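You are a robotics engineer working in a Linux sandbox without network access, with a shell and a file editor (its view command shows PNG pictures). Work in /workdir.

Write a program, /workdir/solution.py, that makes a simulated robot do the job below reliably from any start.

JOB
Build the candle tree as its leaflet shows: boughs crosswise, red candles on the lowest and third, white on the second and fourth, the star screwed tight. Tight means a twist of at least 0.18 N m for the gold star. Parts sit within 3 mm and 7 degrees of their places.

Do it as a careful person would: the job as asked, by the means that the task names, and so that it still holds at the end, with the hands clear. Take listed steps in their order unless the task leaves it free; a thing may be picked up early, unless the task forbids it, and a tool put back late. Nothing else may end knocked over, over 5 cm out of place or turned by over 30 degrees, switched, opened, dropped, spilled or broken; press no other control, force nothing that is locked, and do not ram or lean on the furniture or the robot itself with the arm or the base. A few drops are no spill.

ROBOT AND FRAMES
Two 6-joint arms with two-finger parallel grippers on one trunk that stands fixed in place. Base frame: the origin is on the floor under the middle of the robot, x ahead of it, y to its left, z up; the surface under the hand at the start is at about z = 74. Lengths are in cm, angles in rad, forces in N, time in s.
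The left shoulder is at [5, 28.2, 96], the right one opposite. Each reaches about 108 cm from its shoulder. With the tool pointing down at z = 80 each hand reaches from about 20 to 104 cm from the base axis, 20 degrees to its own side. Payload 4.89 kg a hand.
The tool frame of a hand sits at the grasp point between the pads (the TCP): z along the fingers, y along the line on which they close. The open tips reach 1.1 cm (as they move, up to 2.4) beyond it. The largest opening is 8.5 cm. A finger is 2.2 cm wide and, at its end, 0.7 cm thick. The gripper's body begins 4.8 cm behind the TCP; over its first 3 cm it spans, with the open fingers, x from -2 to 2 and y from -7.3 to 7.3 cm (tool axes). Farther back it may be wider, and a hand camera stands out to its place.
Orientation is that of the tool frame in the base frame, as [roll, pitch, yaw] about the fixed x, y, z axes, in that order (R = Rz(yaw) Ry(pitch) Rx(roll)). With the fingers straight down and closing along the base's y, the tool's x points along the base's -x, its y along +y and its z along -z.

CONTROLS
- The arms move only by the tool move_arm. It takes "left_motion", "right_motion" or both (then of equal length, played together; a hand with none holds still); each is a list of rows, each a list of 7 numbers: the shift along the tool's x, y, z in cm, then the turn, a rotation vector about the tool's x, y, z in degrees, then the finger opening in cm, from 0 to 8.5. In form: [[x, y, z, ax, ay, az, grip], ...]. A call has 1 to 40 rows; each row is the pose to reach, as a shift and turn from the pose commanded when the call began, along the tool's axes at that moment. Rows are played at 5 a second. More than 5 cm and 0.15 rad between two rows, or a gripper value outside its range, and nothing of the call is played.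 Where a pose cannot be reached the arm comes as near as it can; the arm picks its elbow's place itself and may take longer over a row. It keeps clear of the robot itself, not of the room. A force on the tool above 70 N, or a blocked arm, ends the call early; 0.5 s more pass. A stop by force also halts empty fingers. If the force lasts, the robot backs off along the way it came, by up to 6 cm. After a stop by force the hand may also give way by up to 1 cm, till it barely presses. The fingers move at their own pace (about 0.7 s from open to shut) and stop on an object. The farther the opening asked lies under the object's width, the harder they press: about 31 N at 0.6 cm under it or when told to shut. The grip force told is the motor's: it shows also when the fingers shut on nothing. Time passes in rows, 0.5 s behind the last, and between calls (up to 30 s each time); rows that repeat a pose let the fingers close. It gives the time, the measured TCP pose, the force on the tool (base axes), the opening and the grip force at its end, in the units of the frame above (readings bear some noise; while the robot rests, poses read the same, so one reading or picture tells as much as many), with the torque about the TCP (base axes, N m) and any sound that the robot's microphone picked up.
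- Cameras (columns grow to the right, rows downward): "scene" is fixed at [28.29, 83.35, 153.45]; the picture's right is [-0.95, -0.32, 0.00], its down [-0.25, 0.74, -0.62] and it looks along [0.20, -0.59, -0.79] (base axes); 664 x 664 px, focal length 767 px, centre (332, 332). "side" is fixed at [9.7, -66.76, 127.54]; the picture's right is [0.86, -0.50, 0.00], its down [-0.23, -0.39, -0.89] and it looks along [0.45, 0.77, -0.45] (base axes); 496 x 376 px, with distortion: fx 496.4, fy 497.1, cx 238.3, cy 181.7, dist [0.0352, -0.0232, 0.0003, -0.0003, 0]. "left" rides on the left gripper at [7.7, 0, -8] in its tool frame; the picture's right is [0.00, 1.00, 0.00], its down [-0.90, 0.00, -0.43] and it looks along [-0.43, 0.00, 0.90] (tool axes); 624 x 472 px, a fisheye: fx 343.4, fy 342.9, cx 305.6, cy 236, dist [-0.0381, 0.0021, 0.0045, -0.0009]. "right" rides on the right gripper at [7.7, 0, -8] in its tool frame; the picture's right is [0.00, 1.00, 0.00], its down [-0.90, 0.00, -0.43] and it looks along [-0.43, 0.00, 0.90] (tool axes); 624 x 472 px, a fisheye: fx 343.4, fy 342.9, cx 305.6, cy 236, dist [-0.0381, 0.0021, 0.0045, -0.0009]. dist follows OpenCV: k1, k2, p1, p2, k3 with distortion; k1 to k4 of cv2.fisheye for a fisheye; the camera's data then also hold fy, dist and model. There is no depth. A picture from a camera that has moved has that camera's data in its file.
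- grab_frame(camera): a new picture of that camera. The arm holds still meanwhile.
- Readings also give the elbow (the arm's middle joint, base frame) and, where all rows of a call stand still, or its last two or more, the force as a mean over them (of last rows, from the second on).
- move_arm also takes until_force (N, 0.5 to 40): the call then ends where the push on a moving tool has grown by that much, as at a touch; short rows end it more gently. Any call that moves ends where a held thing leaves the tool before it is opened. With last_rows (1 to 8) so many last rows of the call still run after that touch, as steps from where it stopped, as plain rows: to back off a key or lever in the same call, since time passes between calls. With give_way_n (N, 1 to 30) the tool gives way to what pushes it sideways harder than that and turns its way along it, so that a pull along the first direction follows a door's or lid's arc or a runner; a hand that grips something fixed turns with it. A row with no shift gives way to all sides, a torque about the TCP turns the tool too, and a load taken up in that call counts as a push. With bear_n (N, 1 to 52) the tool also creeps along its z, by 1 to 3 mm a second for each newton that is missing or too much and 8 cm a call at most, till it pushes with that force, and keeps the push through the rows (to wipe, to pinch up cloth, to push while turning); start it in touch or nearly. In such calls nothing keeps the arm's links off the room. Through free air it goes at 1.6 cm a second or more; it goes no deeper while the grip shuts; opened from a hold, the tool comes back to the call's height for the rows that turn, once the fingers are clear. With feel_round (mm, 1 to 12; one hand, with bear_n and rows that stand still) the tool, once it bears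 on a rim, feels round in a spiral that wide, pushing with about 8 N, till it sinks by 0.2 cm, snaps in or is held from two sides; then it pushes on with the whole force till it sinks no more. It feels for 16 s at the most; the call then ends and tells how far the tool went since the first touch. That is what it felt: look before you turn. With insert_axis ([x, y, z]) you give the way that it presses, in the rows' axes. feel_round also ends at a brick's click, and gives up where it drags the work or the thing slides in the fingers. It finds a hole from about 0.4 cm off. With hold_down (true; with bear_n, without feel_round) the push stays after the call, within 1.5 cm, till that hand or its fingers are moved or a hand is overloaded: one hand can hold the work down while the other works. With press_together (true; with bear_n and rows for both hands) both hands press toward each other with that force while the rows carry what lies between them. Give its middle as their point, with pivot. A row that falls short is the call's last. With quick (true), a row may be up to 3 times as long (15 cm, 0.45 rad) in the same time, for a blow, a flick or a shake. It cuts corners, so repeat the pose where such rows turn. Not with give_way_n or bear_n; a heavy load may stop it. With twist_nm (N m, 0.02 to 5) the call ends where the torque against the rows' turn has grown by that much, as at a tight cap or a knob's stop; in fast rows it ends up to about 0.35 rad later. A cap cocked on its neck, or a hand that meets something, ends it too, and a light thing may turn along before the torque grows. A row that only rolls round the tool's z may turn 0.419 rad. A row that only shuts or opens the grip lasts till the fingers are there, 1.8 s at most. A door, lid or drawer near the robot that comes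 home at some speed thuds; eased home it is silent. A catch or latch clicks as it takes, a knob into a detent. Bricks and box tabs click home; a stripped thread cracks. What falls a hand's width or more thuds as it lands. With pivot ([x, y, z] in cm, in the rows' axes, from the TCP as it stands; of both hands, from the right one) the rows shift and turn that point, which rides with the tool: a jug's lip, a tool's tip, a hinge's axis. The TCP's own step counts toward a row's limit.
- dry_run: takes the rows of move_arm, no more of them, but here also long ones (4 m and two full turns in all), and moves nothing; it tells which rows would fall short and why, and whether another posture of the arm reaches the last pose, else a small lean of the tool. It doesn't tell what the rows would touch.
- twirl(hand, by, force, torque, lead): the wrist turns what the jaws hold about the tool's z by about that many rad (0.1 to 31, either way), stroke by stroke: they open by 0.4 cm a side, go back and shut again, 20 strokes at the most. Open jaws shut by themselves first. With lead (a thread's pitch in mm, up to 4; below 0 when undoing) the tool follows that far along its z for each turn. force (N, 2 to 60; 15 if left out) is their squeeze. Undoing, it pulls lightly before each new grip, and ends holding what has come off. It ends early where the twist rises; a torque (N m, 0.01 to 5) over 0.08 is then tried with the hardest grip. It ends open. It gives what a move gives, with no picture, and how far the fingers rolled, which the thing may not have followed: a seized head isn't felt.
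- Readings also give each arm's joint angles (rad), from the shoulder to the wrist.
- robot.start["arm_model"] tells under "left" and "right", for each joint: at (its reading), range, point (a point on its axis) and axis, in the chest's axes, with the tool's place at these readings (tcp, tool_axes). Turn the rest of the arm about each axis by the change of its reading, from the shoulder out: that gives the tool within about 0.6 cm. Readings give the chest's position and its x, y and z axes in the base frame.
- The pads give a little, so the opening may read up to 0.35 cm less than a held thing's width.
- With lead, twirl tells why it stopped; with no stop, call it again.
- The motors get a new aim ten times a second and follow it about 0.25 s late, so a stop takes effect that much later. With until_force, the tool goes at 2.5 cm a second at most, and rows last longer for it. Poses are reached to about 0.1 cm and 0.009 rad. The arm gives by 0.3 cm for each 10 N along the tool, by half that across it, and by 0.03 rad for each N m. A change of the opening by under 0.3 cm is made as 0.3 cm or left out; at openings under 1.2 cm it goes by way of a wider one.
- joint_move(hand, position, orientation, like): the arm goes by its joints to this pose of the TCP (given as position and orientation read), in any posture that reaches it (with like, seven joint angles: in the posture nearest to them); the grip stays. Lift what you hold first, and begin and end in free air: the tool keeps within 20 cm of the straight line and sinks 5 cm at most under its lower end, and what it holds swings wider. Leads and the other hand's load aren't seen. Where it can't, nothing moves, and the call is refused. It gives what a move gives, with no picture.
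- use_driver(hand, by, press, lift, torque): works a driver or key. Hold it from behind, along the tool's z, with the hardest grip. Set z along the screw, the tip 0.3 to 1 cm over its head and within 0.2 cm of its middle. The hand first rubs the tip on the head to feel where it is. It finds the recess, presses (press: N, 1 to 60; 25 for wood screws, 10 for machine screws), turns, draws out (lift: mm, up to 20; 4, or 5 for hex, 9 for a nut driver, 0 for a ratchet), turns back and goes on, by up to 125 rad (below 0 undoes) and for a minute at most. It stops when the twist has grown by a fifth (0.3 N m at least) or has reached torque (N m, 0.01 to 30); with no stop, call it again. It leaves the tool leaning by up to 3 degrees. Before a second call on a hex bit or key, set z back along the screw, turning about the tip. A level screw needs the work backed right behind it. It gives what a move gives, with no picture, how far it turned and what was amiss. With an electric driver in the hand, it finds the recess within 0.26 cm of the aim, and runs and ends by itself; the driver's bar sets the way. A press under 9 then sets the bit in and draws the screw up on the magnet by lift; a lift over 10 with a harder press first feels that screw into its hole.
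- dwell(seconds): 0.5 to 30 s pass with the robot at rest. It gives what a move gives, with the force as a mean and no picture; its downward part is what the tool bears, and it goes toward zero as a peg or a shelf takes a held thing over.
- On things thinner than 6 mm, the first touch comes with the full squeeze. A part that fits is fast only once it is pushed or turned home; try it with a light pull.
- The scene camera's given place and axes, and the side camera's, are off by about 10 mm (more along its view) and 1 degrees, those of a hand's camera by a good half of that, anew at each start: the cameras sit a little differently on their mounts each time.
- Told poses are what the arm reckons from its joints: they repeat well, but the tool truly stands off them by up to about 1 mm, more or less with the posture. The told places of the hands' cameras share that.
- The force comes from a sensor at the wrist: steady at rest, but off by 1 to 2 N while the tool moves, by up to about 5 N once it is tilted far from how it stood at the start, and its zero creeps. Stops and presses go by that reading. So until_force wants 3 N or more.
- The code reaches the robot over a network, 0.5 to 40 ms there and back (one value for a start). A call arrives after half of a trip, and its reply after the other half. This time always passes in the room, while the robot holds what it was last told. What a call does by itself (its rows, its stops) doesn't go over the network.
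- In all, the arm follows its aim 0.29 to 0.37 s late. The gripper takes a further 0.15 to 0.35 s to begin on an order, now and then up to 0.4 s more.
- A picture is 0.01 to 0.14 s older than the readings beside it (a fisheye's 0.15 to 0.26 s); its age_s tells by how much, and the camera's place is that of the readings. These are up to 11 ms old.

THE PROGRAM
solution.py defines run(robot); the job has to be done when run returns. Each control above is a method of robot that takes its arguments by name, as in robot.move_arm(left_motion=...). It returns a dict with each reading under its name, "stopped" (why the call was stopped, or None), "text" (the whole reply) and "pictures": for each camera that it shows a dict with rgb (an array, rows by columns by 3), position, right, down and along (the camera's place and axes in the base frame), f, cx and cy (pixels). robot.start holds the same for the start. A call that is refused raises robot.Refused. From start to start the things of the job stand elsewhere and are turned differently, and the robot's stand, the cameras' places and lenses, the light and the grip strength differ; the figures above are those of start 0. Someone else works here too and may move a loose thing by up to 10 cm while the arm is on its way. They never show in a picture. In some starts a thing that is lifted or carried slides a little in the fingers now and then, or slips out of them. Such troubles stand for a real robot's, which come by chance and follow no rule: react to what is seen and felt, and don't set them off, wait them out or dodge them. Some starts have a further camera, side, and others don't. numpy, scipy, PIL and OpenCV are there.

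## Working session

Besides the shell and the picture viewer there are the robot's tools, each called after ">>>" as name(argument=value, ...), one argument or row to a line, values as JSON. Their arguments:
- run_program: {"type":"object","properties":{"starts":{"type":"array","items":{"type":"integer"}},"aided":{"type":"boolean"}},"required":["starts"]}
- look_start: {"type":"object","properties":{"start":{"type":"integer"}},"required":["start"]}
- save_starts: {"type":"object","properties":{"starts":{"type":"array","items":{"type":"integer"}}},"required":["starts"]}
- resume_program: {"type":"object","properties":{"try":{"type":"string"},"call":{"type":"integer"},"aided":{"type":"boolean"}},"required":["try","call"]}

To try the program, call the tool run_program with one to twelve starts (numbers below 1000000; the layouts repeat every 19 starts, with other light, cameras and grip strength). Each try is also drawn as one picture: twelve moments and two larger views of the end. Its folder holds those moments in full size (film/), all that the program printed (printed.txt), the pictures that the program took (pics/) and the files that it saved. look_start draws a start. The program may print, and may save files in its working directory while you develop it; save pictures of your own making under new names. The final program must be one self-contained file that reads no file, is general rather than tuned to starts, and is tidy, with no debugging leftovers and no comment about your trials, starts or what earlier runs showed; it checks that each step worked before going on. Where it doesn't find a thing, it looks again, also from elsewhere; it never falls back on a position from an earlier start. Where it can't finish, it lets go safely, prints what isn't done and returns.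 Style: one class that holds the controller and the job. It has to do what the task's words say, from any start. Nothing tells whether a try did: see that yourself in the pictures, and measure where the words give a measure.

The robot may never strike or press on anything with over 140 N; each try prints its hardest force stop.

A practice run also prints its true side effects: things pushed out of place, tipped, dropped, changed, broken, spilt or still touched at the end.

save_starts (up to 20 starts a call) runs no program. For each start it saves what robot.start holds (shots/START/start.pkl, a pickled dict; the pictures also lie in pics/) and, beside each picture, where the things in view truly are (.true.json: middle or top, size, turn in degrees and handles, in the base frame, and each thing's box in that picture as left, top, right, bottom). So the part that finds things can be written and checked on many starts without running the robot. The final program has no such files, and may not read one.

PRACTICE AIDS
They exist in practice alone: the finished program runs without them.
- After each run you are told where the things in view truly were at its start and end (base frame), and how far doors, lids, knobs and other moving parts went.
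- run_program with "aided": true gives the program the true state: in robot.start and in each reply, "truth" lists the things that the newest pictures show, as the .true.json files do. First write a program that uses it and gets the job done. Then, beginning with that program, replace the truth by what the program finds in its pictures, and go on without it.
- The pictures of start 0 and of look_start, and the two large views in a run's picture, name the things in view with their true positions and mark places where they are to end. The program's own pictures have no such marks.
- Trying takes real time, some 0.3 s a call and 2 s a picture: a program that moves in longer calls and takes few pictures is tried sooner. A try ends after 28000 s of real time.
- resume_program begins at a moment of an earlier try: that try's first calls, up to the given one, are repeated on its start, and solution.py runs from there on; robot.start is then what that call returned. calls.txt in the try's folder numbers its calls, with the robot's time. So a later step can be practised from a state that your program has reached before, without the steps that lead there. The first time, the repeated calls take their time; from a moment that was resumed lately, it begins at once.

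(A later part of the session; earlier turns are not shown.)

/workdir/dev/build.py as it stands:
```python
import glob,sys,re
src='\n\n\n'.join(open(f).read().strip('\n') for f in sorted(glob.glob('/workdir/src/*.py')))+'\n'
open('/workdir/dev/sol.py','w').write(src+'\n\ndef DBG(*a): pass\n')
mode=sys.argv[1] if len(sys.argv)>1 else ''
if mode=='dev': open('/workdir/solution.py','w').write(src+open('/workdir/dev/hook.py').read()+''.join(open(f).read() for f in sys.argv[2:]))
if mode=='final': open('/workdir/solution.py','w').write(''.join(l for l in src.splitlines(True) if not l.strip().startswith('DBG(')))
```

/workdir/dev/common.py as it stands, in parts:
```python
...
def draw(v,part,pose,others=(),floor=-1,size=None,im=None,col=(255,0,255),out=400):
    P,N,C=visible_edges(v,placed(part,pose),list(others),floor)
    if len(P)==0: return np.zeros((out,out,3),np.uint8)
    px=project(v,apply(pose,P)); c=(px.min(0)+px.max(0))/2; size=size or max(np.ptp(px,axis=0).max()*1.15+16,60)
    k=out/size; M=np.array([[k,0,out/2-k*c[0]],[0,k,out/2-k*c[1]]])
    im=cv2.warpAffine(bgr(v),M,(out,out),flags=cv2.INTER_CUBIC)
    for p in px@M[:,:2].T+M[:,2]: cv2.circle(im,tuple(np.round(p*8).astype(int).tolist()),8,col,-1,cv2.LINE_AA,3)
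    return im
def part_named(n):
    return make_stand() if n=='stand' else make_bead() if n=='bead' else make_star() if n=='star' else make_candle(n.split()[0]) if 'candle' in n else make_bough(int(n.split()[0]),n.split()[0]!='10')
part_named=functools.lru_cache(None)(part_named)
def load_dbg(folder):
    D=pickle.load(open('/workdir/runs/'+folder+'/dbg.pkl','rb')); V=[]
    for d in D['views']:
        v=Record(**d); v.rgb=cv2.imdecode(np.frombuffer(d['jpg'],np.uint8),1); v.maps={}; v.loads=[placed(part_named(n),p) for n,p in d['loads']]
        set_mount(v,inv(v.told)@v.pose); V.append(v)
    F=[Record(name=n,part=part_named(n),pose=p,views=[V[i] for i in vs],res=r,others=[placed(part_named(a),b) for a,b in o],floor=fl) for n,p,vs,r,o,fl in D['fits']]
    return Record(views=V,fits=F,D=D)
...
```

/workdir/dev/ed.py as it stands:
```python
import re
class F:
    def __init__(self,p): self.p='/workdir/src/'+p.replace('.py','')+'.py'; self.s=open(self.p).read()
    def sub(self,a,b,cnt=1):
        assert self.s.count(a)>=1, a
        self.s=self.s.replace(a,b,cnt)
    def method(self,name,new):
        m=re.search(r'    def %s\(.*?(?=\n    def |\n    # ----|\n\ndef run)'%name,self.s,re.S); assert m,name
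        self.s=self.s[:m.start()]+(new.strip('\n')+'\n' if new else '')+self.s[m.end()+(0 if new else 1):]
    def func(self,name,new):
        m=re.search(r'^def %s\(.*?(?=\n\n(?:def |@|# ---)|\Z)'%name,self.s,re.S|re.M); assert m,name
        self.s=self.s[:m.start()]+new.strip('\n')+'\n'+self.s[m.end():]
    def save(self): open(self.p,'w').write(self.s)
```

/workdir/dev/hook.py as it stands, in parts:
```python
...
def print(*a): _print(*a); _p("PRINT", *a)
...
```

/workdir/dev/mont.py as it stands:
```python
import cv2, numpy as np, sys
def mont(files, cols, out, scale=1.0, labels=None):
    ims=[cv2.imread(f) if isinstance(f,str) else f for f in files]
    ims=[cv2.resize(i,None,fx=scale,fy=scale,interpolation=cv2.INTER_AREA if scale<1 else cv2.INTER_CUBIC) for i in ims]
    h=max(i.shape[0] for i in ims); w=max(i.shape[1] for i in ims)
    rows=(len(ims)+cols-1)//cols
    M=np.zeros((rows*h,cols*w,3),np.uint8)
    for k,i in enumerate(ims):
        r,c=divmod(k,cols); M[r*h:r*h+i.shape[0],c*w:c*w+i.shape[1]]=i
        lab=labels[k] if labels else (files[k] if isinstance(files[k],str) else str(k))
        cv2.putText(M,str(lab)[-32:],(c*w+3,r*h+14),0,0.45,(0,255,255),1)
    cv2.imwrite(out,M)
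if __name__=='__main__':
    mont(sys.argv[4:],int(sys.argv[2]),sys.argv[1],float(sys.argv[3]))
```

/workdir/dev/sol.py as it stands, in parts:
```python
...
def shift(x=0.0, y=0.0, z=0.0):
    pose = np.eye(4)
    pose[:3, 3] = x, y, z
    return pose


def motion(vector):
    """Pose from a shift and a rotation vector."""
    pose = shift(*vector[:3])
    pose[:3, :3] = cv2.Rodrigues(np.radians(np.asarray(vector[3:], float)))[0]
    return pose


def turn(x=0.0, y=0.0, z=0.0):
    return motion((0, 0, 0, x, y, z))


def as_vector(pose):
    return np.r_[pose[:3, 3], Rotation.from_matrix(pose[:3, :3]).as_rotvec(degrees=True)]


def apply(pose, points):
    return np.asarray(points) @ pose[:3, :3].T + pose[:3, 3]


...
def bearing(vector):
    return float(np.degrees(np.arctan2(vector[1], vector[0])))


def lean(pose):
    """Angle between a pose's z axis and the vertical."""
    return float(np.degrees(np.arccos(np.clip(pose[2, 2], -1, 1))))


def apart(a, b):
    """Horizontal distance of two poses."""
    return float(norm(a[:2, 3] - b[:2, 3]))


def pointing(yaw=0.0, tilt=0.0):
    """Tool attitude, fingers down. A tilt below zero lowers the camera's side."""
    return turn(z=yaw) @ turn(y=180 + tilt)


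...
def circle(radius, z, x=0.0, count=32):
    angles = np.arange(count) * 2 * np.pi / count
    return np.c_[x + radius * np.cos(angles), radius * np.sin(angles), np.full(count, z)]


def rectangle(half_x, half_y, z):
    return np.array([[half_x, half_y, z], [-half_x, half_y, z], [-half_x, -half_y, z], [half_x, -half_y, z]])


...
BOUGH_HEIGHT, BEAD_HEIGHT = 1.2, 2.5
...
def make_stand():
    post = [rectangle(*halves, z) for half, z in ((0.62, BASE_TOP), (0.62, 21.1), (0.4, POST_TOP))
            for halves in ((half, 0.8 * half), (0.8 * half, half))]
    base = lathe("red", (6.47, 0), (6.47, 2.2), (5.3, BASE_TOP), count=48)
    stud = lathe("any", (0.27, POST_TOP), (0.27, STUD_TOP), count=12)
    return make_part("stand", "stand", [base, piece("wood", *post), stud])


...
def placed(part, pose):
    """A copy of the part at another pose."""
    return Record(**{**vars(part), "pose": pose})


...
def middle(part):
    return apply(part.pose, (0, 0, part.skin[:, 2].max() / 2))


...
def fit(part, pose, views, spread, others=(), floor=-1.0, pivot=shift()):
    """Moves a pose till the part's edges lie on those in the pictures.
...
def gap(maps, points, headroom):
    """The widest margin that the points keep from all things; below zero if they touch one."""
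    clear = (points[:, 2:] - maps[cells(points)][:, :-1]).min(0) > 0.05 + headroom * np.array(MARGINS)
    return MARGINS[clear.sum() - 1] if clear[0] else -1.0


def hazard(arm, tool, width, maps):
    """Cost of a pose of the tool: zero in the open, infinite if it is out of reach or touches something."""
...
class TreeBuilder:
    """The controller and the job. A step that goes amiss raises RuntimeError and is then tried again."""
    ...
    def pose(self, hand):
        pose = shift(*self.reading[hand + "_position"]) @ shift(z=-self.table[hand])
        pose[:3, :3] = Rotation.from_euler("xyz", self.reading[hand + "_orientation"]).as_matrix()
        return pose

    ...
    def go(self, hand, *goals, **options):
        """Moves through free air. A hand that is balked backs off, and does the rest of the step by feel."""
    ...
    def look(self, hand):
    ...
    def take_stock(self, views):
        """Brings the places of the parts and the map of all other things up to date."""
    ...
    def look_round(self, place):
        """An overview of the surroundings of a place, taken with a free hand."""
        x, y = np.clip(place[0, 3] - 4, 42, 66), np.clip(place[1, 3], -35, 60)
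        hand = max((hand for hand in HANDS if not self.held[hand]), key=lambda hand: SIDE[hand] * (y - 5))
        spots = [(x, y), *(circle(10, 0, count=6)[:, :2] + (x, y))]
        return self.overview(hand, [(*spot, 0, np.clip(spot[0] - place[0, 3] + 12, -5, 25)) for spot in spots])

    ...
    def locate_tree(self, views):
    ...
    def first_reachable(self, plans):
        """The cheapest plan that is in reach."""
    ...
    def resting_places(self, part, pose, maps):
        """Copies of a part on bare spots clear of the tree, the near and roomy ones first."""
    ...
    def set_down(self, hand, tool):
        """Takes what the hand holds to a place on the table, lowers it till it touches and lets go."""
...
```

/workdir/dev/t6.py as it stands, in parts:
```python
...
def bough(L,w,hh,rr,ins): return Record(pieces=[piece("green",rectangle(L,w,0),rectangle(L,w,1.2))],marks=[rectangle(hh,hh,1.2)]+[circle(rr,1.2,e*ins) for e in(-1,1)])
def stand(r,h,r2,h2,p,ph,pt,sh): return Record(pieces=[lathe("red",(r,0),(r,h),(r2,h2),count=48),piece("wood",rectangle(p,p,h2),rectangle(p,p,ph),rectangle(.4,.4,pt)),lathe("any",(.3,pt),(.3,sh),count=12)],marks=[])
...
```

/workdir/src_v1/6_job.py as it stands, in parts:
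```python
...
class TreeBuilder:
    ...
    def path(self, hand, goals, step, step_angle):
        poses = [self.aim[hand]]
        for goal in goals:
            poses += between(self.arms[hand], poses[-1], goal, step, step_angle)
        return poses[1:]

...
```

View /tmp/m.png

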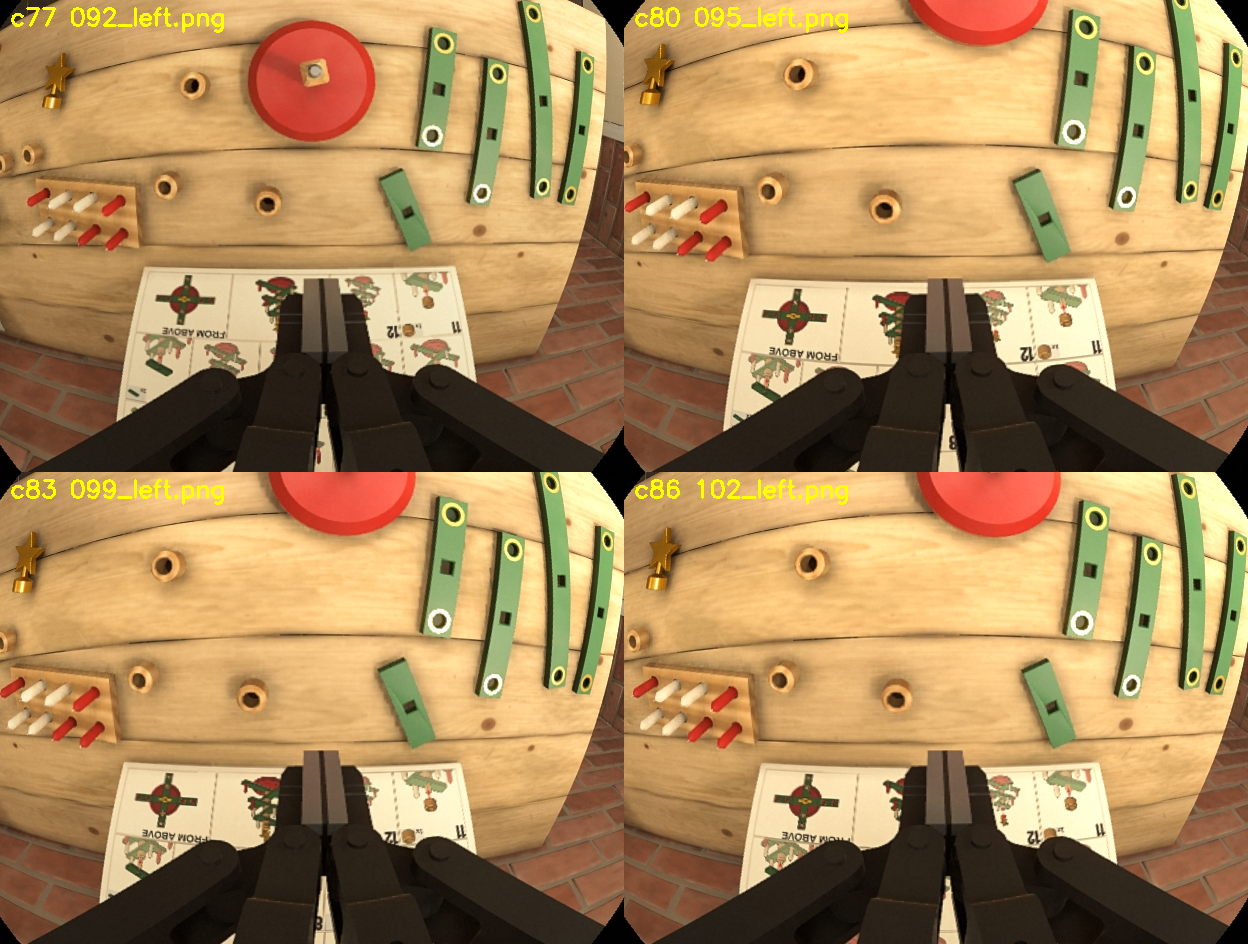

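```bash
cd /workdir && f() { grep -v "^    " runs/051_start$1/log.txt | sed 's/  */ /g; s/array//g; s/ true None//; s/ None//g' | grep -v "^locate\|^costs\|^closed"; }; f 82 | awk '/^post/{p=1} /^ADDED/{exit} p' | cut -c1-150 | head -40; echo; f 86 | awk '/^plan 10 cm/{p=1} /^ADDED 10/{exit} p' | cut -c1-150 | head -48
```

```text
post [42.22 16.81] -49.08
site [1.75, 1.8279766864446638]
plan 26 cm bough 12 ('left', 1.62, [([ 40.61, 48.69, 2.82, 45.75, -1.34, 170.73]), ([ 43.92, 14.84, 6.02, 34.11, -15.57, 127.29])])
held [-0.03 0.08 0.13 0.01 -0.17 -0.15] 0.97
 tree [-3.22 4.85] 0.71
thread False 21.72 [0. 0.9 3. ] [0. 0.] 0.01
thread False 21.48 [-2.9 3.6 5.3] [0. 0.] 0.01
thread False 21.70 [ 0.6 -0.3 -0.1] [-0.05 0.06] 0.03
thread False 21.45 [-3.5 1.4 4.3] [-0.05 0.06] 0.03
thread True 21.41 [-1.6 0.1 8.7] [-0.12 0.09] 0.01
thread False 21.41 [-0.2 0.6 4.6] [-0.17 0.1 ] 0.01
seated False 18.77 [ 0.5 -0.2 -0.6]
PRINT Trying again: the 26 cm bough does not go down the post.
 tree [-0.08 0.17] 0.86
post [38.95 21.86] -95.34
site [2.2499999999999996, 2.1408468216898404]
plan 26 cm bough 0
PRINT Trying again: there is no room to handle the 26 cm bough.
site [2.1408468216898404, 2.2499999999999996]
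plan 26 cm bough 0
PRINT Trying again: there is no room to handle the 26 cm bough.
site [2.1408468216898404, 2.2499999999999996]
plan 26 cm bough 0
PRINT Trying again: there is no room to handle the 26 cm bough.
stock [] cpu 69
site [2.1408468216898404, 2.2499999999999996]
plan 26 cm bough 0
aside 26 cm bough [ 53. -23. 0.6] 0.74
stock [] cpu 80
site [2.1408468216898404, 2.2499999999999996]
plan 26 cm bough 24 ('right', 2.17, [([ 48.68, -22.09, 2.82, -2.13, -20.93, -11.52]), ([ 43.33, 21.45, 6.02, 31.84, -1.49, 171.81])])
held [-0. 0.06 0.08 0.02 -0.1 -0.06] 0.97
 tree [-0.11 -0.06] 0.90
thread True 21.05 [-0.1 0. 0. ] [0. 0.] 0.01
thread True 20.41 [-0.1 -0.5 0.3] [0. 0.] -0.02
thread True 19.12 [0.1 0.3 0.9] [0. 0.] 0.00
thread True 13.62 [-0.3 -0.2 1. ] [0. 0.] 0.00
thread True 7.59 [0.3 0.2 0.3] [0. 0.] -0.01
thread True 3.76 [ 0. 0.2 -0.3] [0. 0.] 0.01
seated True 0.12 [0.2 0.2 1.1]

plan 10 cm bough 8 ('left', 0.88, [([ 53.08, 45.99, 2.6 , -0.17, 0.14, -78.19]), ([38.79, 27.07, 20.58, 0. , -0. , -1.89])])
held [-0.1 -0.04 0.04 0. 4.5 0. ] 0.96
 tree [0.07 0.05] 0.85
thread True 21.31 [-4. -0.2 6. ] [0. 0.] 0.02
thread True 21.06 [-0.3 -0.6 -0.5] [-0.08 -0. ] 0.04
thread True 20.46 [-0.7 0.1 -0.1] [-0.08 -0. ] 0.04
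thread False 20.23 [ 2.2 -1.7 2.2] [-0.08 -0. ] -0.07
thread False 20.23 [-2.8 2.1 3. ] [-0.02 -0.05] -0.04
seated False 2.88 [ 0.2 -0.3 -0.4]
PRINT Trying again: the 10 cm bough does not go down the post.
 tree [ 0.01 -0.01] 0.93
post [38.82 27.15] 178.21
plan 10 cm bough 8 ('left', 0.62, [([ 53.02, 42.93, 3.14, -0.12, -0.05, -46.73]), ([38.82, 27.15, 20.58, 0. , 0. , -1.79])])
held [-0.16 -0. 0.04 0. 4.74 -0.03] 0.95
 tree [ 0.05 -0.01] 0.85
thread True 21.05 [-0.9 -1.8 0.2] [0. 0.] 0.02
thread True 20.38 [ 0.2 -0.7 1. ] [-0.03 -0.05] 0.06
thread False 20.26 [-4.6 -0.4 4.2] [-0.03 -0.05] -0.01
thread False 20.24 [ 0.5 -0.1 2.9] [-0.11 -0.06] -0.08
seated False 2.95 [ 0. -0.2 -0.1]
PRINT Trying again: the 10 cm bough does not go down the post.
 tree [0. 0.01] 0.92
post [38.83 27.13] 178.30
plan 10 cm bough 8 ('left', 1.17, [([ 53.07, 43.08, 3.02, -0.01, 0.05, -46.82]), ([38.83, 27.13, 20.58, 0. , 0. , -1.7 ])])
held [-0.12 -0.03 0.06 -0. 4.45 -0.01] 0.97
 tree [ 0.03 -0.01] 0.84
thread True 21.07 [-1.9 -1.8 1.4] [0. 0.] 0.03
thread True 20.42 [-0.3 0.1 0.2] [-0.06 -0.05] 0.05
thread False 20.33 [0.1 0.3 2.7] [-0.06 -0.05] -0.07
thread False 20.32 [-0.2 0.3 3. ] [-0.06 -0.05] -0.09
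seated False 2.98 [ 0.7 0.3 -0.5]
PRINT Trying again: the 10 cm bough does not go down the post.
 tree [-0. 0.07] 0.93
post [38.82 27.16] 178.34
plan 10 cm bough 8 ('left', 0.76, [([ 52.97, 42.94, 3.02, 0.22, 0.03, 133.19]), ([38.82, 27.16, 20.58, 0. , 0. , -1.66])])
held [-0.11 -0.01 0.07 -0. 4.86 -0.02] 0.96
 tree [ 0.06 -0.03] 0.85
thread True 21.10 [-2.9 -1.9 2.2] [0. 0.] 0.02
thread True 20.44 [-0.7 -0.3 0.4] [-0.07 -0.04] 0.05
thread False 20.34 [-0.5 0.1 3. ] [-0.07 -0.04] -0.07
thread False 20.32 [-0.4 0.1 2.7] [-0.07 -0.04] -0.10
seated False 2.99 [-0.4 -0.1 -0.6]
PRINT Trying again: the 10 cm bough does not go down the post.
stock [] cpu 122
 tree [ 0.04 -0.04] 0.91
post [38.9 27.07] 178.31
plan 10 cm bough 10 ('left', 0.83, [([ 53.12, 43.14, 2.58, -0. , -0. , 132.48]), ([38.9 , 27.07, 20.58, 0. , 0. , -1.69])])
held [-0.09 -0.04 0.02 0. 4.6 0. ] 0.93
```

```bash
cd /workdir/dev && grep -h "^held" ../runs/04[3-7]*/log.txt ../runs/051*/log.txt | python -c "
import sys,re,numpy as np
A=np.array([[float(v) for v in re.findall(r'-?\d+\.?\d*',l)[:7]] for l in sys.stdin]); print(len(A),np.percentile(abs(A[:,4]),[50,90,97]))"
cat > t86.py <<'E'
from common import *
import glob,re
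ims=[]
for d in sorted(glob.glob('/workdir/runs/04[3-7]_*')+glob.glob('/workdir/runs/051_*')):
    if not os.path.exists(d+'/log.txt'): continue
    L=open(d+'/log.txt').read().splitlines(); out=[]
    for i,l in enumerate(L):
        w=l.split()
        if w and w[0]=='look': last=int(w[1])
        if w and w[0]=='closed': name=l[7:].split(' None')[0].split(' (')[0]
        if l.startswith('held'):
            x=np.array([float(v) for v in re.findall(r'-?\d+\.?\d*',l)[:7]])
            if abs(x[4])>2:
                nxt=next((m for m in L[i:] if m.startswith(('seated','planted','pass','star down'))),'')
                out.append(f"{name[:5]} {x[0]} {x[2]} {x[4]} {nxt[:8]}{l[-4:-1] if 'array' in l else ''}")
                if '86' in d and not ims:
                    v=load_dbg(d.split('/')[-1]).views[last]; p=v.loads[0]; grip=inv(p.pose)@v.tool
                    pivot=shift(*apply(grip,(0,0,1.5)))@turn(z=bearing(grip[:,1])-90)
                    ims.append(draw(v,p,p.pose,size=260))
                    for sp in [(0.2,.05,.25,.2,3,.2),(0.05,.05,.25,.2,3,.2),(0.2,.05,.25,.2,0.2,.2)]:
                        r=fit(p,p.pose,[v],sp,[],pivot=pivot); print(as_vector(inv(p.pose)@r.pose),r.score); ims.append(draw(v,p,r.pose,size=260))
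    if out: print(d[-11:],'; '.join(out))
cv2.imwrite('/tmp/m.png',np.hstack(ims))
E
OMP_NUM_THREADS=1 python t86.py
```

```text
713 [0.24  0.916 2.662]
043_start43 bead 0.07 0.14 -2.68 seated T
043_start44 bead 0.1 -0.01 -4.12 seated F
043_start45 26 cm -0.04 -0.33 3.55 seated T; 14 cm -0.09 -0.06 3.28 seated T; 10 cm -0.06 -0.05 2.39 seated T
043_start47 bead -0.06 0.08 2.09 seated T
043_start50 bead -0.26 -0.32 11.02 seated T
043_start54 18 cm -0.06 -0.16 3.65 seated T; 10 cm -0.07 -0.08 2.63 seated T
043_start55 bead 0.07 0.1 -2.48 seated T
043_start57 22 cm -0.02 -0.06 2.27 seated T
044_start46 26 cm -0.06 -0.1 3.07 seated T
045_start46 22 cm -0.04 -0.0 3.54 seated T
046_start61 22 cm -0.08 -0.26 3.3 seated T
046_start62 18 cm -0.08 -0.2 2.94 seated T
046_start64 white -0.14 0.39 2.29 planted 
046_start65 22 cm 0.0 -0.23 2.94 seated T
/047_start0 10 cm -0.09 0.01 5.1 seated T
/047_start2 10 cm -0.07 0.05 4.27 seated T
/047_start5 26 cm -0.03 -0.33 4.56 seated T, 5
051_start83 10 cm -0.0 -0.11 2.36 seated T
051_start85 26 cm -0.04 -0.17 2.51 seated T
[-0.02  0.02 -0.19  0.03  2.34 -0.32] 0.954656137675158
[-0.02  0.02 -0.19  0.03  2.37 -0.32] 0.9579481198700269
[ 0.04  0.08  0.21  0.03  0.16 -0.03] 0.8625179213791674
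051_start86 26 cm -0.02 -0.19 2.33 seated T; 10 cm -0.1 0.04 4.5 seated F; 10 cm -0.16 0.04 4.74 seated F; 10 cm -0.12 0.06 4.45 seated F; 10 cm -0.11 0.07 4.86 seated F; 10 cm -0.09 0.02 4.6 seated F; 10 cm -0.16 -0.21 4.32 seated F; 10 cm -0.09 0.03 3.98 seated T
051_start87 18 cm -0.05 -0.1 3.05 seated T
```

View /tmp/m.png

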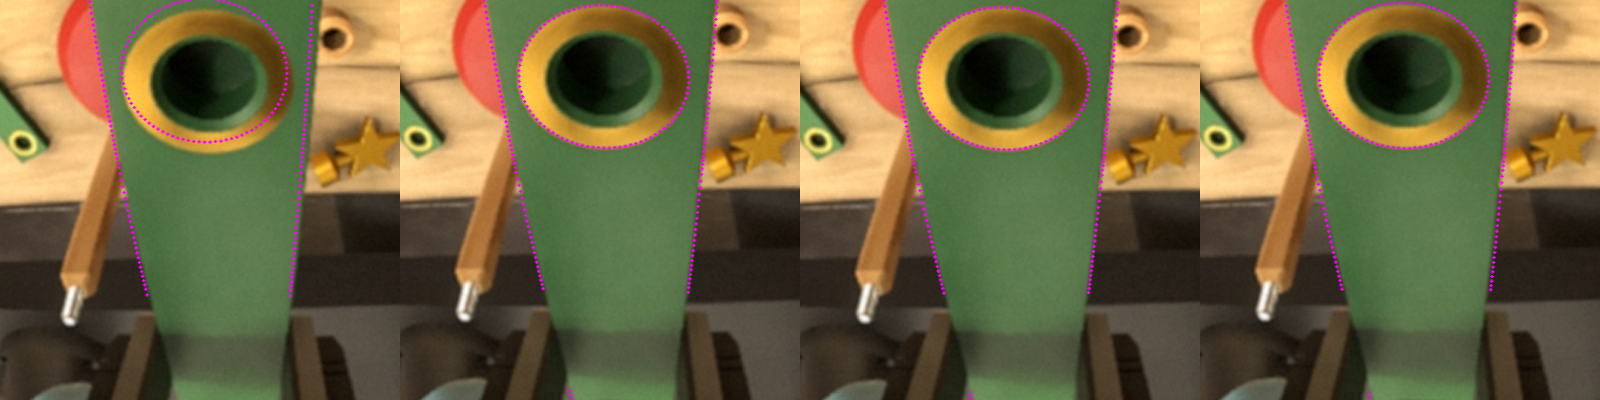

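```bash
cd /workdir/dev && sed -i "s/if '86' in d and not ims:/if '86' in d and not ims and name[:2]=='10':/; s/if out: print/if 0: print/; s/size=260/size=330/g" t86.py && OMP_NUM_THREADS=1 python t86.py; grep -h -A40 "^plan 10 cm" ../runs/04[3-7]*/log.txt ../runs/051*/log.txt | grep "^plan 10\|^held" | sed 's/array//g' | python -c "
import sys,re,numpy as np
o=[]
for l in sys.stdin:
    x=[float(v) for v in re.findall(r'-?\d+\.?\d*',l)]
    if l.startswith('plan'): t=round(np.hypot(x[-3],x[-2])) if len(x)>8 else -1
    else: o.append((t,x[4]))
print(sorted(o))"
```

```text
[ 0.06  0.   -0.1   0.    0.97 -0.09] 0.8412086174696791
[ 0.02  0.01 -0.03  0.    1.12 -0.07] 0.867577529059762
[ 0.07  0.01 -0.05  0.    0.02 -0.04] 0.8208968587564304
[(0, -1.82), (0, -1.58), (0, -0.3), (0, 0.24), (0, 3.98), (0, 4.27), (0, 4.32), (0, 4.45), (0, 4.5), (0, 4.6), (0, 4.74), (0, 4.86), (0, 5.1), (21, 1.36), (21, 1.43), (30, -0.01), (30, 0.04), (30, 0.15), (30, 0.15), (30, 0.18), (30, 0.19), (30, 0.28), (31, -0.04), (31, 0.08), (31, 0.1), (31, 0.23), (32, 0.05), (32, 0.37), (33, -0.09), (33, 0.0), (33, 0.12), (33, 0.2), (33, 0.31), (33, 2.36), (33, 2.39), (33, 2.63), (34, 0.15), (36, -0.02), (36, 0.22), (37, 0.06), (38, 0.08)]
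```

View /tmp/m.png

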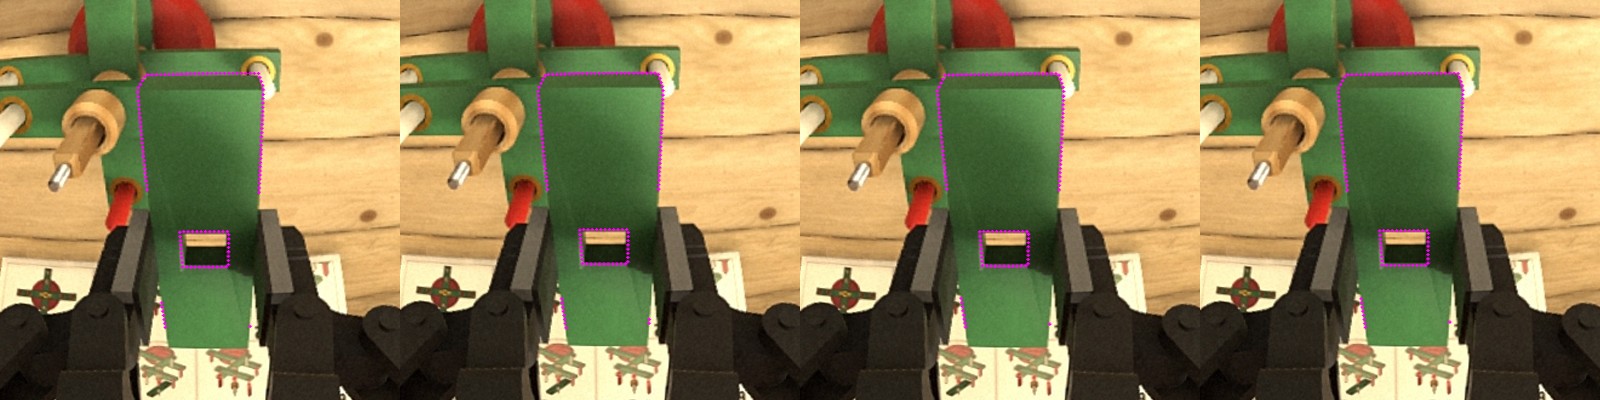

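```bash
cd /workdir/dev && cat > t87.py <<'E'
from common import *
import glob,re
E=[];N=0
for d in sorted(glob.glob('/workdir/runs/04[4-9]_*')+glob.glob('/workdir/runs/05[01]_*')):
    if not os.path.exists(d+'/dbg.pkl'): continue
    L=open(d+'/log.txt').read().splitlines(); D=load_dbg(d.split('/')[-1]); n=1
    tree=[placed(part_named(a),b) for a,b in D.D['tree']]
    for i,l in enumerate(L):
        w=l.split()
        if w and w[0]=='look': last=int(w[1])
        if l.startswith('held'):
            v=D.views[last]; p=v.loads[0]
            if p.kind!='bough': continue
            x=np.array([float(v) for v in re.findall(r'-?\d+\.?\d*',l)[:7]])
            grip=inv(p.pose)@v.tool; pivot=shift(*apply(grip,(0,0,1.5)))@turn(z=bearing(grip[:,1])-90)
            q=placed(p,p.pose); q.marks=p.marks+[rectangle(p.length/2,1.5,z) for z in (0,BOUGH_HEIGHT)]
            r=fit(q,p.pose,[v],(0.2,.05,.25,.2,3,.2),[],pivot=pivot); y=as_vector(inv(p.pose)@r.pose); N+=1
            if abs(y[4]-x[4])>1 or abs(y-x[:6])[:3].max()>0.15: print(d[-11:],p.name[:2],round(180-lean(grip)),x[[0,2,4,6]],y[[0,2,4]],round(r.score,2))
            if v.truth and lean(grip)>90:
                t=min([np.array(t['centre'])-(0,0,74) for t in v.truth if 'bough' in t['name']],key=lambda t:norm(t-middle(p)))
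                if norm(t-middle(p))<2: E.append([(middle(placed(p,s))-t)@p.pose[:3,:3] for s in (p.pose@motion(x[:6]),r.pose)])
E=np.array(E); print(N,len(E),np.sqrt((E**2).mean(0)).ravel(),abs(E).max(0).ravel())
E
time OMP_NUM_THREADS=1 python t87.py
```

```text
044_start46 26 45 [-0.06 -0.1   3.07  0.89] [ 0.01 -0.27  2.65] 0.89
045_start46 22 45 [-0.04 -0.    3.54  0.92] [ 0.1  -0.26  2.88] 0.91
046_start62 10 0 [ 0.02  0.02 -1.58  0.91] [-0.04 -0.01  0.11] 0.84
046_start67 10 21 [-0.03 -0.02  1.43  0.8 ] [ 0.15  0.01 -0.59] 0.87
/047_start0 18 135 [ 0.02  0.05 -0.85  0.81] [-0.08  0.1   0.27] 0.89
/047_start0 10 0 [-0.09  0.01  5.1   0.87] [-0.2   0.13 -1.45] 0.83
/047_start2 10 0 [-0.07  0.05  4.27  0.82] [ 0.08 -0.04  0.81] 0.83
/047_start9 18 10 [0.01 0.04 0.56 0.99] [ 0.1   0.18 -1.2 ] 0.96
049_start68 14 45 [0.04 0.2  0.19 0.78] [ 0.29 -0.08  0.47] 0.9
051_start86 10 0 [-0.1   0.04  4.5   0.96] [ 0.05 -0.    0.1 ] 0.87
051_start86 10 0 [-0.16  0.04  4.74  0.95] [ 0.01 -0.01  0.25] 0.84
051_start86 10 0 [-0.12  0.06  4.45  0.97] [0.02 0.02 0.21] 0.84
051_start86 10 0 [-0.11  0.07  4.86  0.96] [ 0.09  0.04 -0.41] 0.87
051_start86 10 0 [-0.09  0.02  4.6   0.93] [0.03 0.   0.37] 0.86
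051_start86 10 0 [-0.16 -0.21  4.32  0.9 ] [ 0.08 -0.33 -0.2 ] 0.86
051_start86 10 0 [-0.09  0.03  3.98  0.94] [ 0.06 -0.02  0.25] 0.84
149 27 [0.09 0.07 0.09 0.08 0.07 0.06] [0.32 0.14 0.3  0.16 0.14 0.18]
real	0m24.740s
user	0m22.887s
sys	0m0.871s
```

```bash
cd /workdir/dev && cat > e.py <<'E'
from ed import F
f=F('3_parts')
f.sub('''# Marks are closed lines on level faces; rests are the attitudes in which it can lie on a table.''','''# Marks are closed lines on level faces, and creases are such lines that show only from close by.
# Rests are the attitudes in which it can lie on a table.''')
f.sub("skin=np.vstack(skin), pose=None,","creases=[], skin=np.vstack(skin), pose=None,")
f.sub("    bough.length = length\n","    bough.length, bough.creases = length, [rectangle(length / 2, 1.5, z) for z in (0, BOUGH_HEIGHT)]\n")
f.save()
f=F('6_job')
f.sub('''        result = fit(held.part, view.tool @ held.inner, [view], spread,''','''        model = Record(**{**vars(held.part), "marks": held.part.marks + held.part.creases})
        result = fit(model, view.tool @ held.inner, [view], spread,''')
f.sub("STUD_TOP + 10) @ pointing(yaw)","STUD_TOP + 11) @ pointing(yaw)")
f.sub('''        views = []
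        for offset in circle(1.2, 0, count=3):
            self.go(hand, shift(*offset) @ self.stand.pose @ inv(before) @ tool)
            views.append(self.look(hand))
''','''        found, views = self.stand.pose, []
        for offset in circle(1.2, 0, count=3):
            self.go(hand, shift(*offset) @ found @ inv(before) @ tool)
            views.append(self.look(hand))
        self.locate_tree(views[-1:])
        if apart(found, self.stand.pose) > 0.5:
            raise RuntimeError("the stand has been moved")
''')
f.sub('''            if hazard(self.arms[hand], shift(z=1) @ goal.pose @ grip, held.width + 1.2, maps) < 1 + self.failures:
                return self.set_down(hand, goal.pose @ grip)
''','''            tool = goal.pose @ grip
            cost = hazard(self.arms[hand], shift(z=1) @ tool, held.width + 1.2, maps)
            if cost < 1 + self.failures / 4 and self.first_reachable([Record(cost=cost, hand=hand, tools=[tool])]):
                return self.set_down(hand, tool)
''')
f.save()
E
python e.py; cd ..; grep -v "^    mv\|^    look\|^     " runs/051_start81/log.txt | sed 's/  */ /g; s/array//g; s/ true None//; s/ None//g' | awk '/^plan 22 cm/{p=1} /^ADDED 18/{exit} p' | grep -v "^locate\|^closed\|^ tree\|^plan" | cut -c1-110; grep "^    bough" runs/051_start81/log.txt | tail -8;  grep -h "^    bough" runs/04[3-7]*/log.txt runs/051*/log.txt | python -c "
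import sys,re,numpy as np
A=np.array([[float(v) for v in re.findall(r'-?\d+\.?\d*',l)[:7]] for l in sys.stdin]); print(len(A),np.sort(abs(A[:,5]))[-12:])"
```

```text
held [-0.03 0.06 0.13 0.02 -0.18 -0.37] 0.97
thread True 20.99 [-0.3 -0.2 0.5] [0. 0.] -0.04
thread True 20.35 [-0.8 0. 0.1] [0. 0.] -0.03
thread True 19.07 [-0.2 0.6 -0.2] [0. 0.] -0.02
thread True 13.57 [-0.4 0.2 0.3] [0. 0.] -0.04
thread True 7.48 [-0.8 0. 0. ] [0. 0.] -0.05
seated True 0.15 [-0.3 -0.1 1.3]
sits 22 cm bough [-0.02 -0.01 0.1 0.06 -0.05 -0.21] 0.99 1.00
ADDED 22 cm bough stand t 444 cpu 61
held [ 0.01 0.04 0.08 0.01 -0.03 0. ] 0.92
thread True 20.97 [-0.2 0. 0.2] [0. 0.] 0.03
thread True 20.41 [-0.7 0.3 0. ] [0. 0.] -0.03
thread True 19.04 [-0.2 0.9 0.2] [0. 0.] -0.03
thread True 13.60 [0. 0.6 0.2] [0. 0.] 0.01
thread True 8.64 [-0.4 0.8 -0.1] [0. 0.] -0.05
seated True 0.06 [-0.2 0.5 -0.1]
sits bead [0. 0. 0.04 0.01 0.85 0.51] 0.91 1.00
ADDED bead stand t 504 cpu 64
 bough [ 0.02 0.01 0.03 -0.05 0.13 5.23] 0.99 1.00
held [-0.04 0.02 0.13 -0.01 0.63 -0. ] 0.88
 bough [ 0. -0. 0.05 0.04 -0.15 -0.04] 0.99 1.00
 bough [ 0.01 0.03 0. -0.08 -0.82 -0.11] 0.99 1.00
 bough [ 0.01 -0.02 -0.01 -0.02 0.64 -0.74] 0.97 0.98
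sits white candle [ 0. 0. 0.08 -0.08 0.1 0.05] 0.94 0.00
ADDED white candle stand t 539 cpu 66
 bough [-0.02 -0.01 -0.04 0.05 -0.16 0.13] 0.95 1.00
held [-0.02 0.06 0.08 0.04 0.26 0. ] 0.84
 bough [-0.04 0.01 -0.07 0.02 0.24 0.04] 0.95 1.00
 bough [-0.03 0. -0. -0.05 0.1 0.02] 0.92 1.00
 bough [ 0.03 0. -0.02 -0.02 0.03 -0.01] 0.93 1.00
sits white candle [ 0.01 0. 0.13 -0.33 0.48 0.06] 0.91 0.00
ADDED white candle stand t 577 cpu 68
held [-0.02 0.08 0.12 0.02 -0.38 -0.32] 0.96
thread True 21.00 [0. 0.2 0.3] [0. 0.] 0.05
thread True 20.37 [0.4 0.1 0.5] [0. 0.] 0.02
thread True 19.06 [ 0.6 -0.3 0.3] [0. 0.] 0.02
thread True 13.58 [ 0.4 -0.2 0.6] [0. 0.] 0.01
thread True 11.20 [0.2 0.1 0. ] [0. 0.] 0.00
seated True 0.13 [0.6 0.4 1.1]
sits 18 cm bough [-0.02 -0.01 0.09 -0.07 0.08 -0.16] 0.99 1.00
    bough [ 0.    0.   -0.    0.24 -0.07 -0.07] 0.92 1.00
    bough [ 0.    0.   -0.    0.18 -0.    0.  ] 0.92 1.00
    bough [ 0.04 -0.01  0.09  0.18 -0.05 -0.57] 0.92 0.98
    bough [ 0.   -0.    0.02  0.11  0.01  0.  ] 0.92 0.96
    bough [-0.01 -0.04 -0.    0.1  -0.03 -0.63] 0.96 1.00
    bough [-0.   -0.   -0.    0.02  0.02  0.  ] 0.95 1.00
    bough [ 0.01 -0.02  0.02 -0.13 -0.26 -0.78] 0.97 0.98
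    bough [ 0.   -0.    0.   -0.12 -0.02 -0.  ] 0.97 0.98
1414 [1.22 1.24 1.3  1.3  1.45 1.46 1.54 1.58 1.62 1.73 2.06 5.23]
```

```bash
cd /workdir; grep -v "^    look\|^     \|^    cand" runs/051_start81/log.txt | sed 's/  */ /g; s/array//g; s/ true None//; s/ None//g; s/ e \[[^]]*\]//' | awk '/^ADDED 22 cm/{p=1} /^held/{if(p)exit} p' | cut -c1-150; grep -A19 "^stock" runs/051_start81/log.txt | head -21 | grep bead
```

```text
ADDED 22 cm bough stand t 444 cpu 61
plan bead 96 ('left', 1.0, [([ 32.19, 11.19, 2.83, 19.82, -34.43, 57.56]), ([ 44.6 , 24.18, 10.93, 15.88, -35.73, 46.11])])
 mv l t447 c256 [48.98 27.47 28.1 ] F [-1.3, -1.2, 0.3] w 4.20 
 mv l t455 c257 [35.95 16.97 28.1 ] F [0.3, 2.3, -1.0] w 4.60 
 mv l t456 c258 [35.21 16.37 28.1 ] F [0.7, 1.6, -0.6] w 4.60 
 mv l t463 c259 [35.21 16.37 12.83] F [0.0, 1.8, -0.2] w 4.60 
locate bead 0.89 1.00 0.89
 mv l t465 c262 [32.19 11.2 12.83] F [0.3, 2.1, -0.4] w 4.60 
 mv l t468 c263 [32.19 11.2 6.83] F [0.6, 1.8, -0.5] w 4.60 
locate bead 0.78 1.00 0.81
 mv l t472 c266 [32.22 11.22 2.83] F [0.5, 2.1, -0.7] w 4.60 
 mv l t473 c267 [32.22 11.22 2.83] F [0.6, 2.0, -0.3] w 2.92 
closed bead [ 0.6 2. -0.3] 24.90
 mv l t475 c268 [32.22 11.22 6.13] F [-0.3, 1.7, -1.3] w 2.92 
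 mv l t480 c270 [46.46 22.52 28.41] F [0.4, 1.4, -0.4] w 2.92 
 mv l t483 c273 [42.75 25.87 28.41] F [0.9, 1.2, -1.0] w 2.92 
     bead [32.77 12.19  1.25] 0 None
     bead [32.55 20.73  1.25] 0 None
     bead [ 49.24 -23.36   1.25] 0 None
     bead [32.5   3.57  1.25] 0 None
```

```bash
cd /workdir/dev && cat > e.py <<'E'
from ed import F
f=F('6_job')
f.sub('''                                 tries=3 if''','''                                 origin=part.pose, tries=3 if''')
f.sub('''        """Sets what the hand holds on a bare spot, with that side up from which it is held."""''','''        """Sets what the hand holds back on the table where it lay, or else on a bare spot, its held side up."""''')
f.sub('''        for goal in self.resting_places(held.part, shift(*self.aim[hand][:2, 3]) @ turn(z=yaw) @ rest, maps):
''','''        goals = self.resting_places(held.part, shift(*self.aim[hand][:2, 3]) @ turn(z=yaw) @ rest, maps)
        if (self.failures < 3 and abs(held.origin[2, 3]) < 0.1 and lean(held.origin) < 1
                and gap(maps, apply(held.origin, held.part.skin), 0) >= 0.75):
            goals = itertools.chain([placed(held.part, held.origin)], goals)
        for goal in goals:
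''')
f.save()
E
python e.py; cat > t88.py <<'E'
from common import *
import glob,re
st=make_stand(); out=[]
for d in sorted(glob.glob('/workdir/runs/04[36]_*')+glob.glob('/workdir/runs/051_*')):
    if not os.path.exists(d+'/dbg.pkl'): continue
    L=open(d+'/log.txt').read().splitlines(); D=load_dbg(d.split('/')[-1])
    for l in L:
        w=l.split()
        if w and w[0]=='look': last=int(w[1])
        if l.startswith('post'):
            x=[float(v) for v in re.findall(r'-?\d+\.?\d*',l)[:3]]; p=shift(*x[:2])@turn(z=x[2]+40)
            r=fit(st,p,[D.views[last]],(0.3,0.3,0.005,0.01,0.01,0.01)); out.append(f'{d[-2:]}:{r.score:.2f}/{apart(r.pose,p):.2f}'); break
print(*out)
E
OMP_NUM_THREADS=1 python t88.py; cat > x_back.py <<'E'

_aim, _seen, _rng = TreeBuilder.take_aim, [], np.random.default_rng()
def _aim2(self, hand, above):
    _aim(self, hand, above)
    part = self.held[hand].part
    if _seen.count(part.name) < (4 if part.name == "22 cm bough" else 1):
        _seen.append(part.name)
        self.post_measured = False
        if _rng.uniform() < 0.5: self.take_stock(self.look_round(self.stand.pose))
        raise RuntimeError("x")
TreeBuilder.take_aim = _aim2
_add3 = TreeBuilder.add
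def _add4(self, name, *a):
    if len(self.tree) > 5: self.failures = 99; raise RuntimeError("enough")
    return _add3(self, name, *a)
TreeBuilder.add = _add4
E
cd .. && python dev/build.py dev dev/x_back.py
```

```text
43:0.81/0.02 44:0.83/0.01 45:0.84/0.01 46:0.82/0.03 47:0.86/0.00 50:0.80/0.03 51:0.81/0.01 54:0.86/0.02 55:0.81/0.02 57:0.81/0.03 58:0.81/0.01 59:0.80/0.02 60:0.82/0.01 61:0.78/0.02 62:0.82/0.02 63:0.80/0.01 64:0.82/0.01 65:0.80/0.01 66:0.84/0.03 67:0.81/0.03 78:0.06/0.11 79:0.84/0.02 80:0.80/0.01 81:0.80/0.02 82:0.11/0.14 83:0.84/0.01 84:0.05/1.22 85:0.84/0.02 86:0.83/0.01 87:0.82/0.02
```

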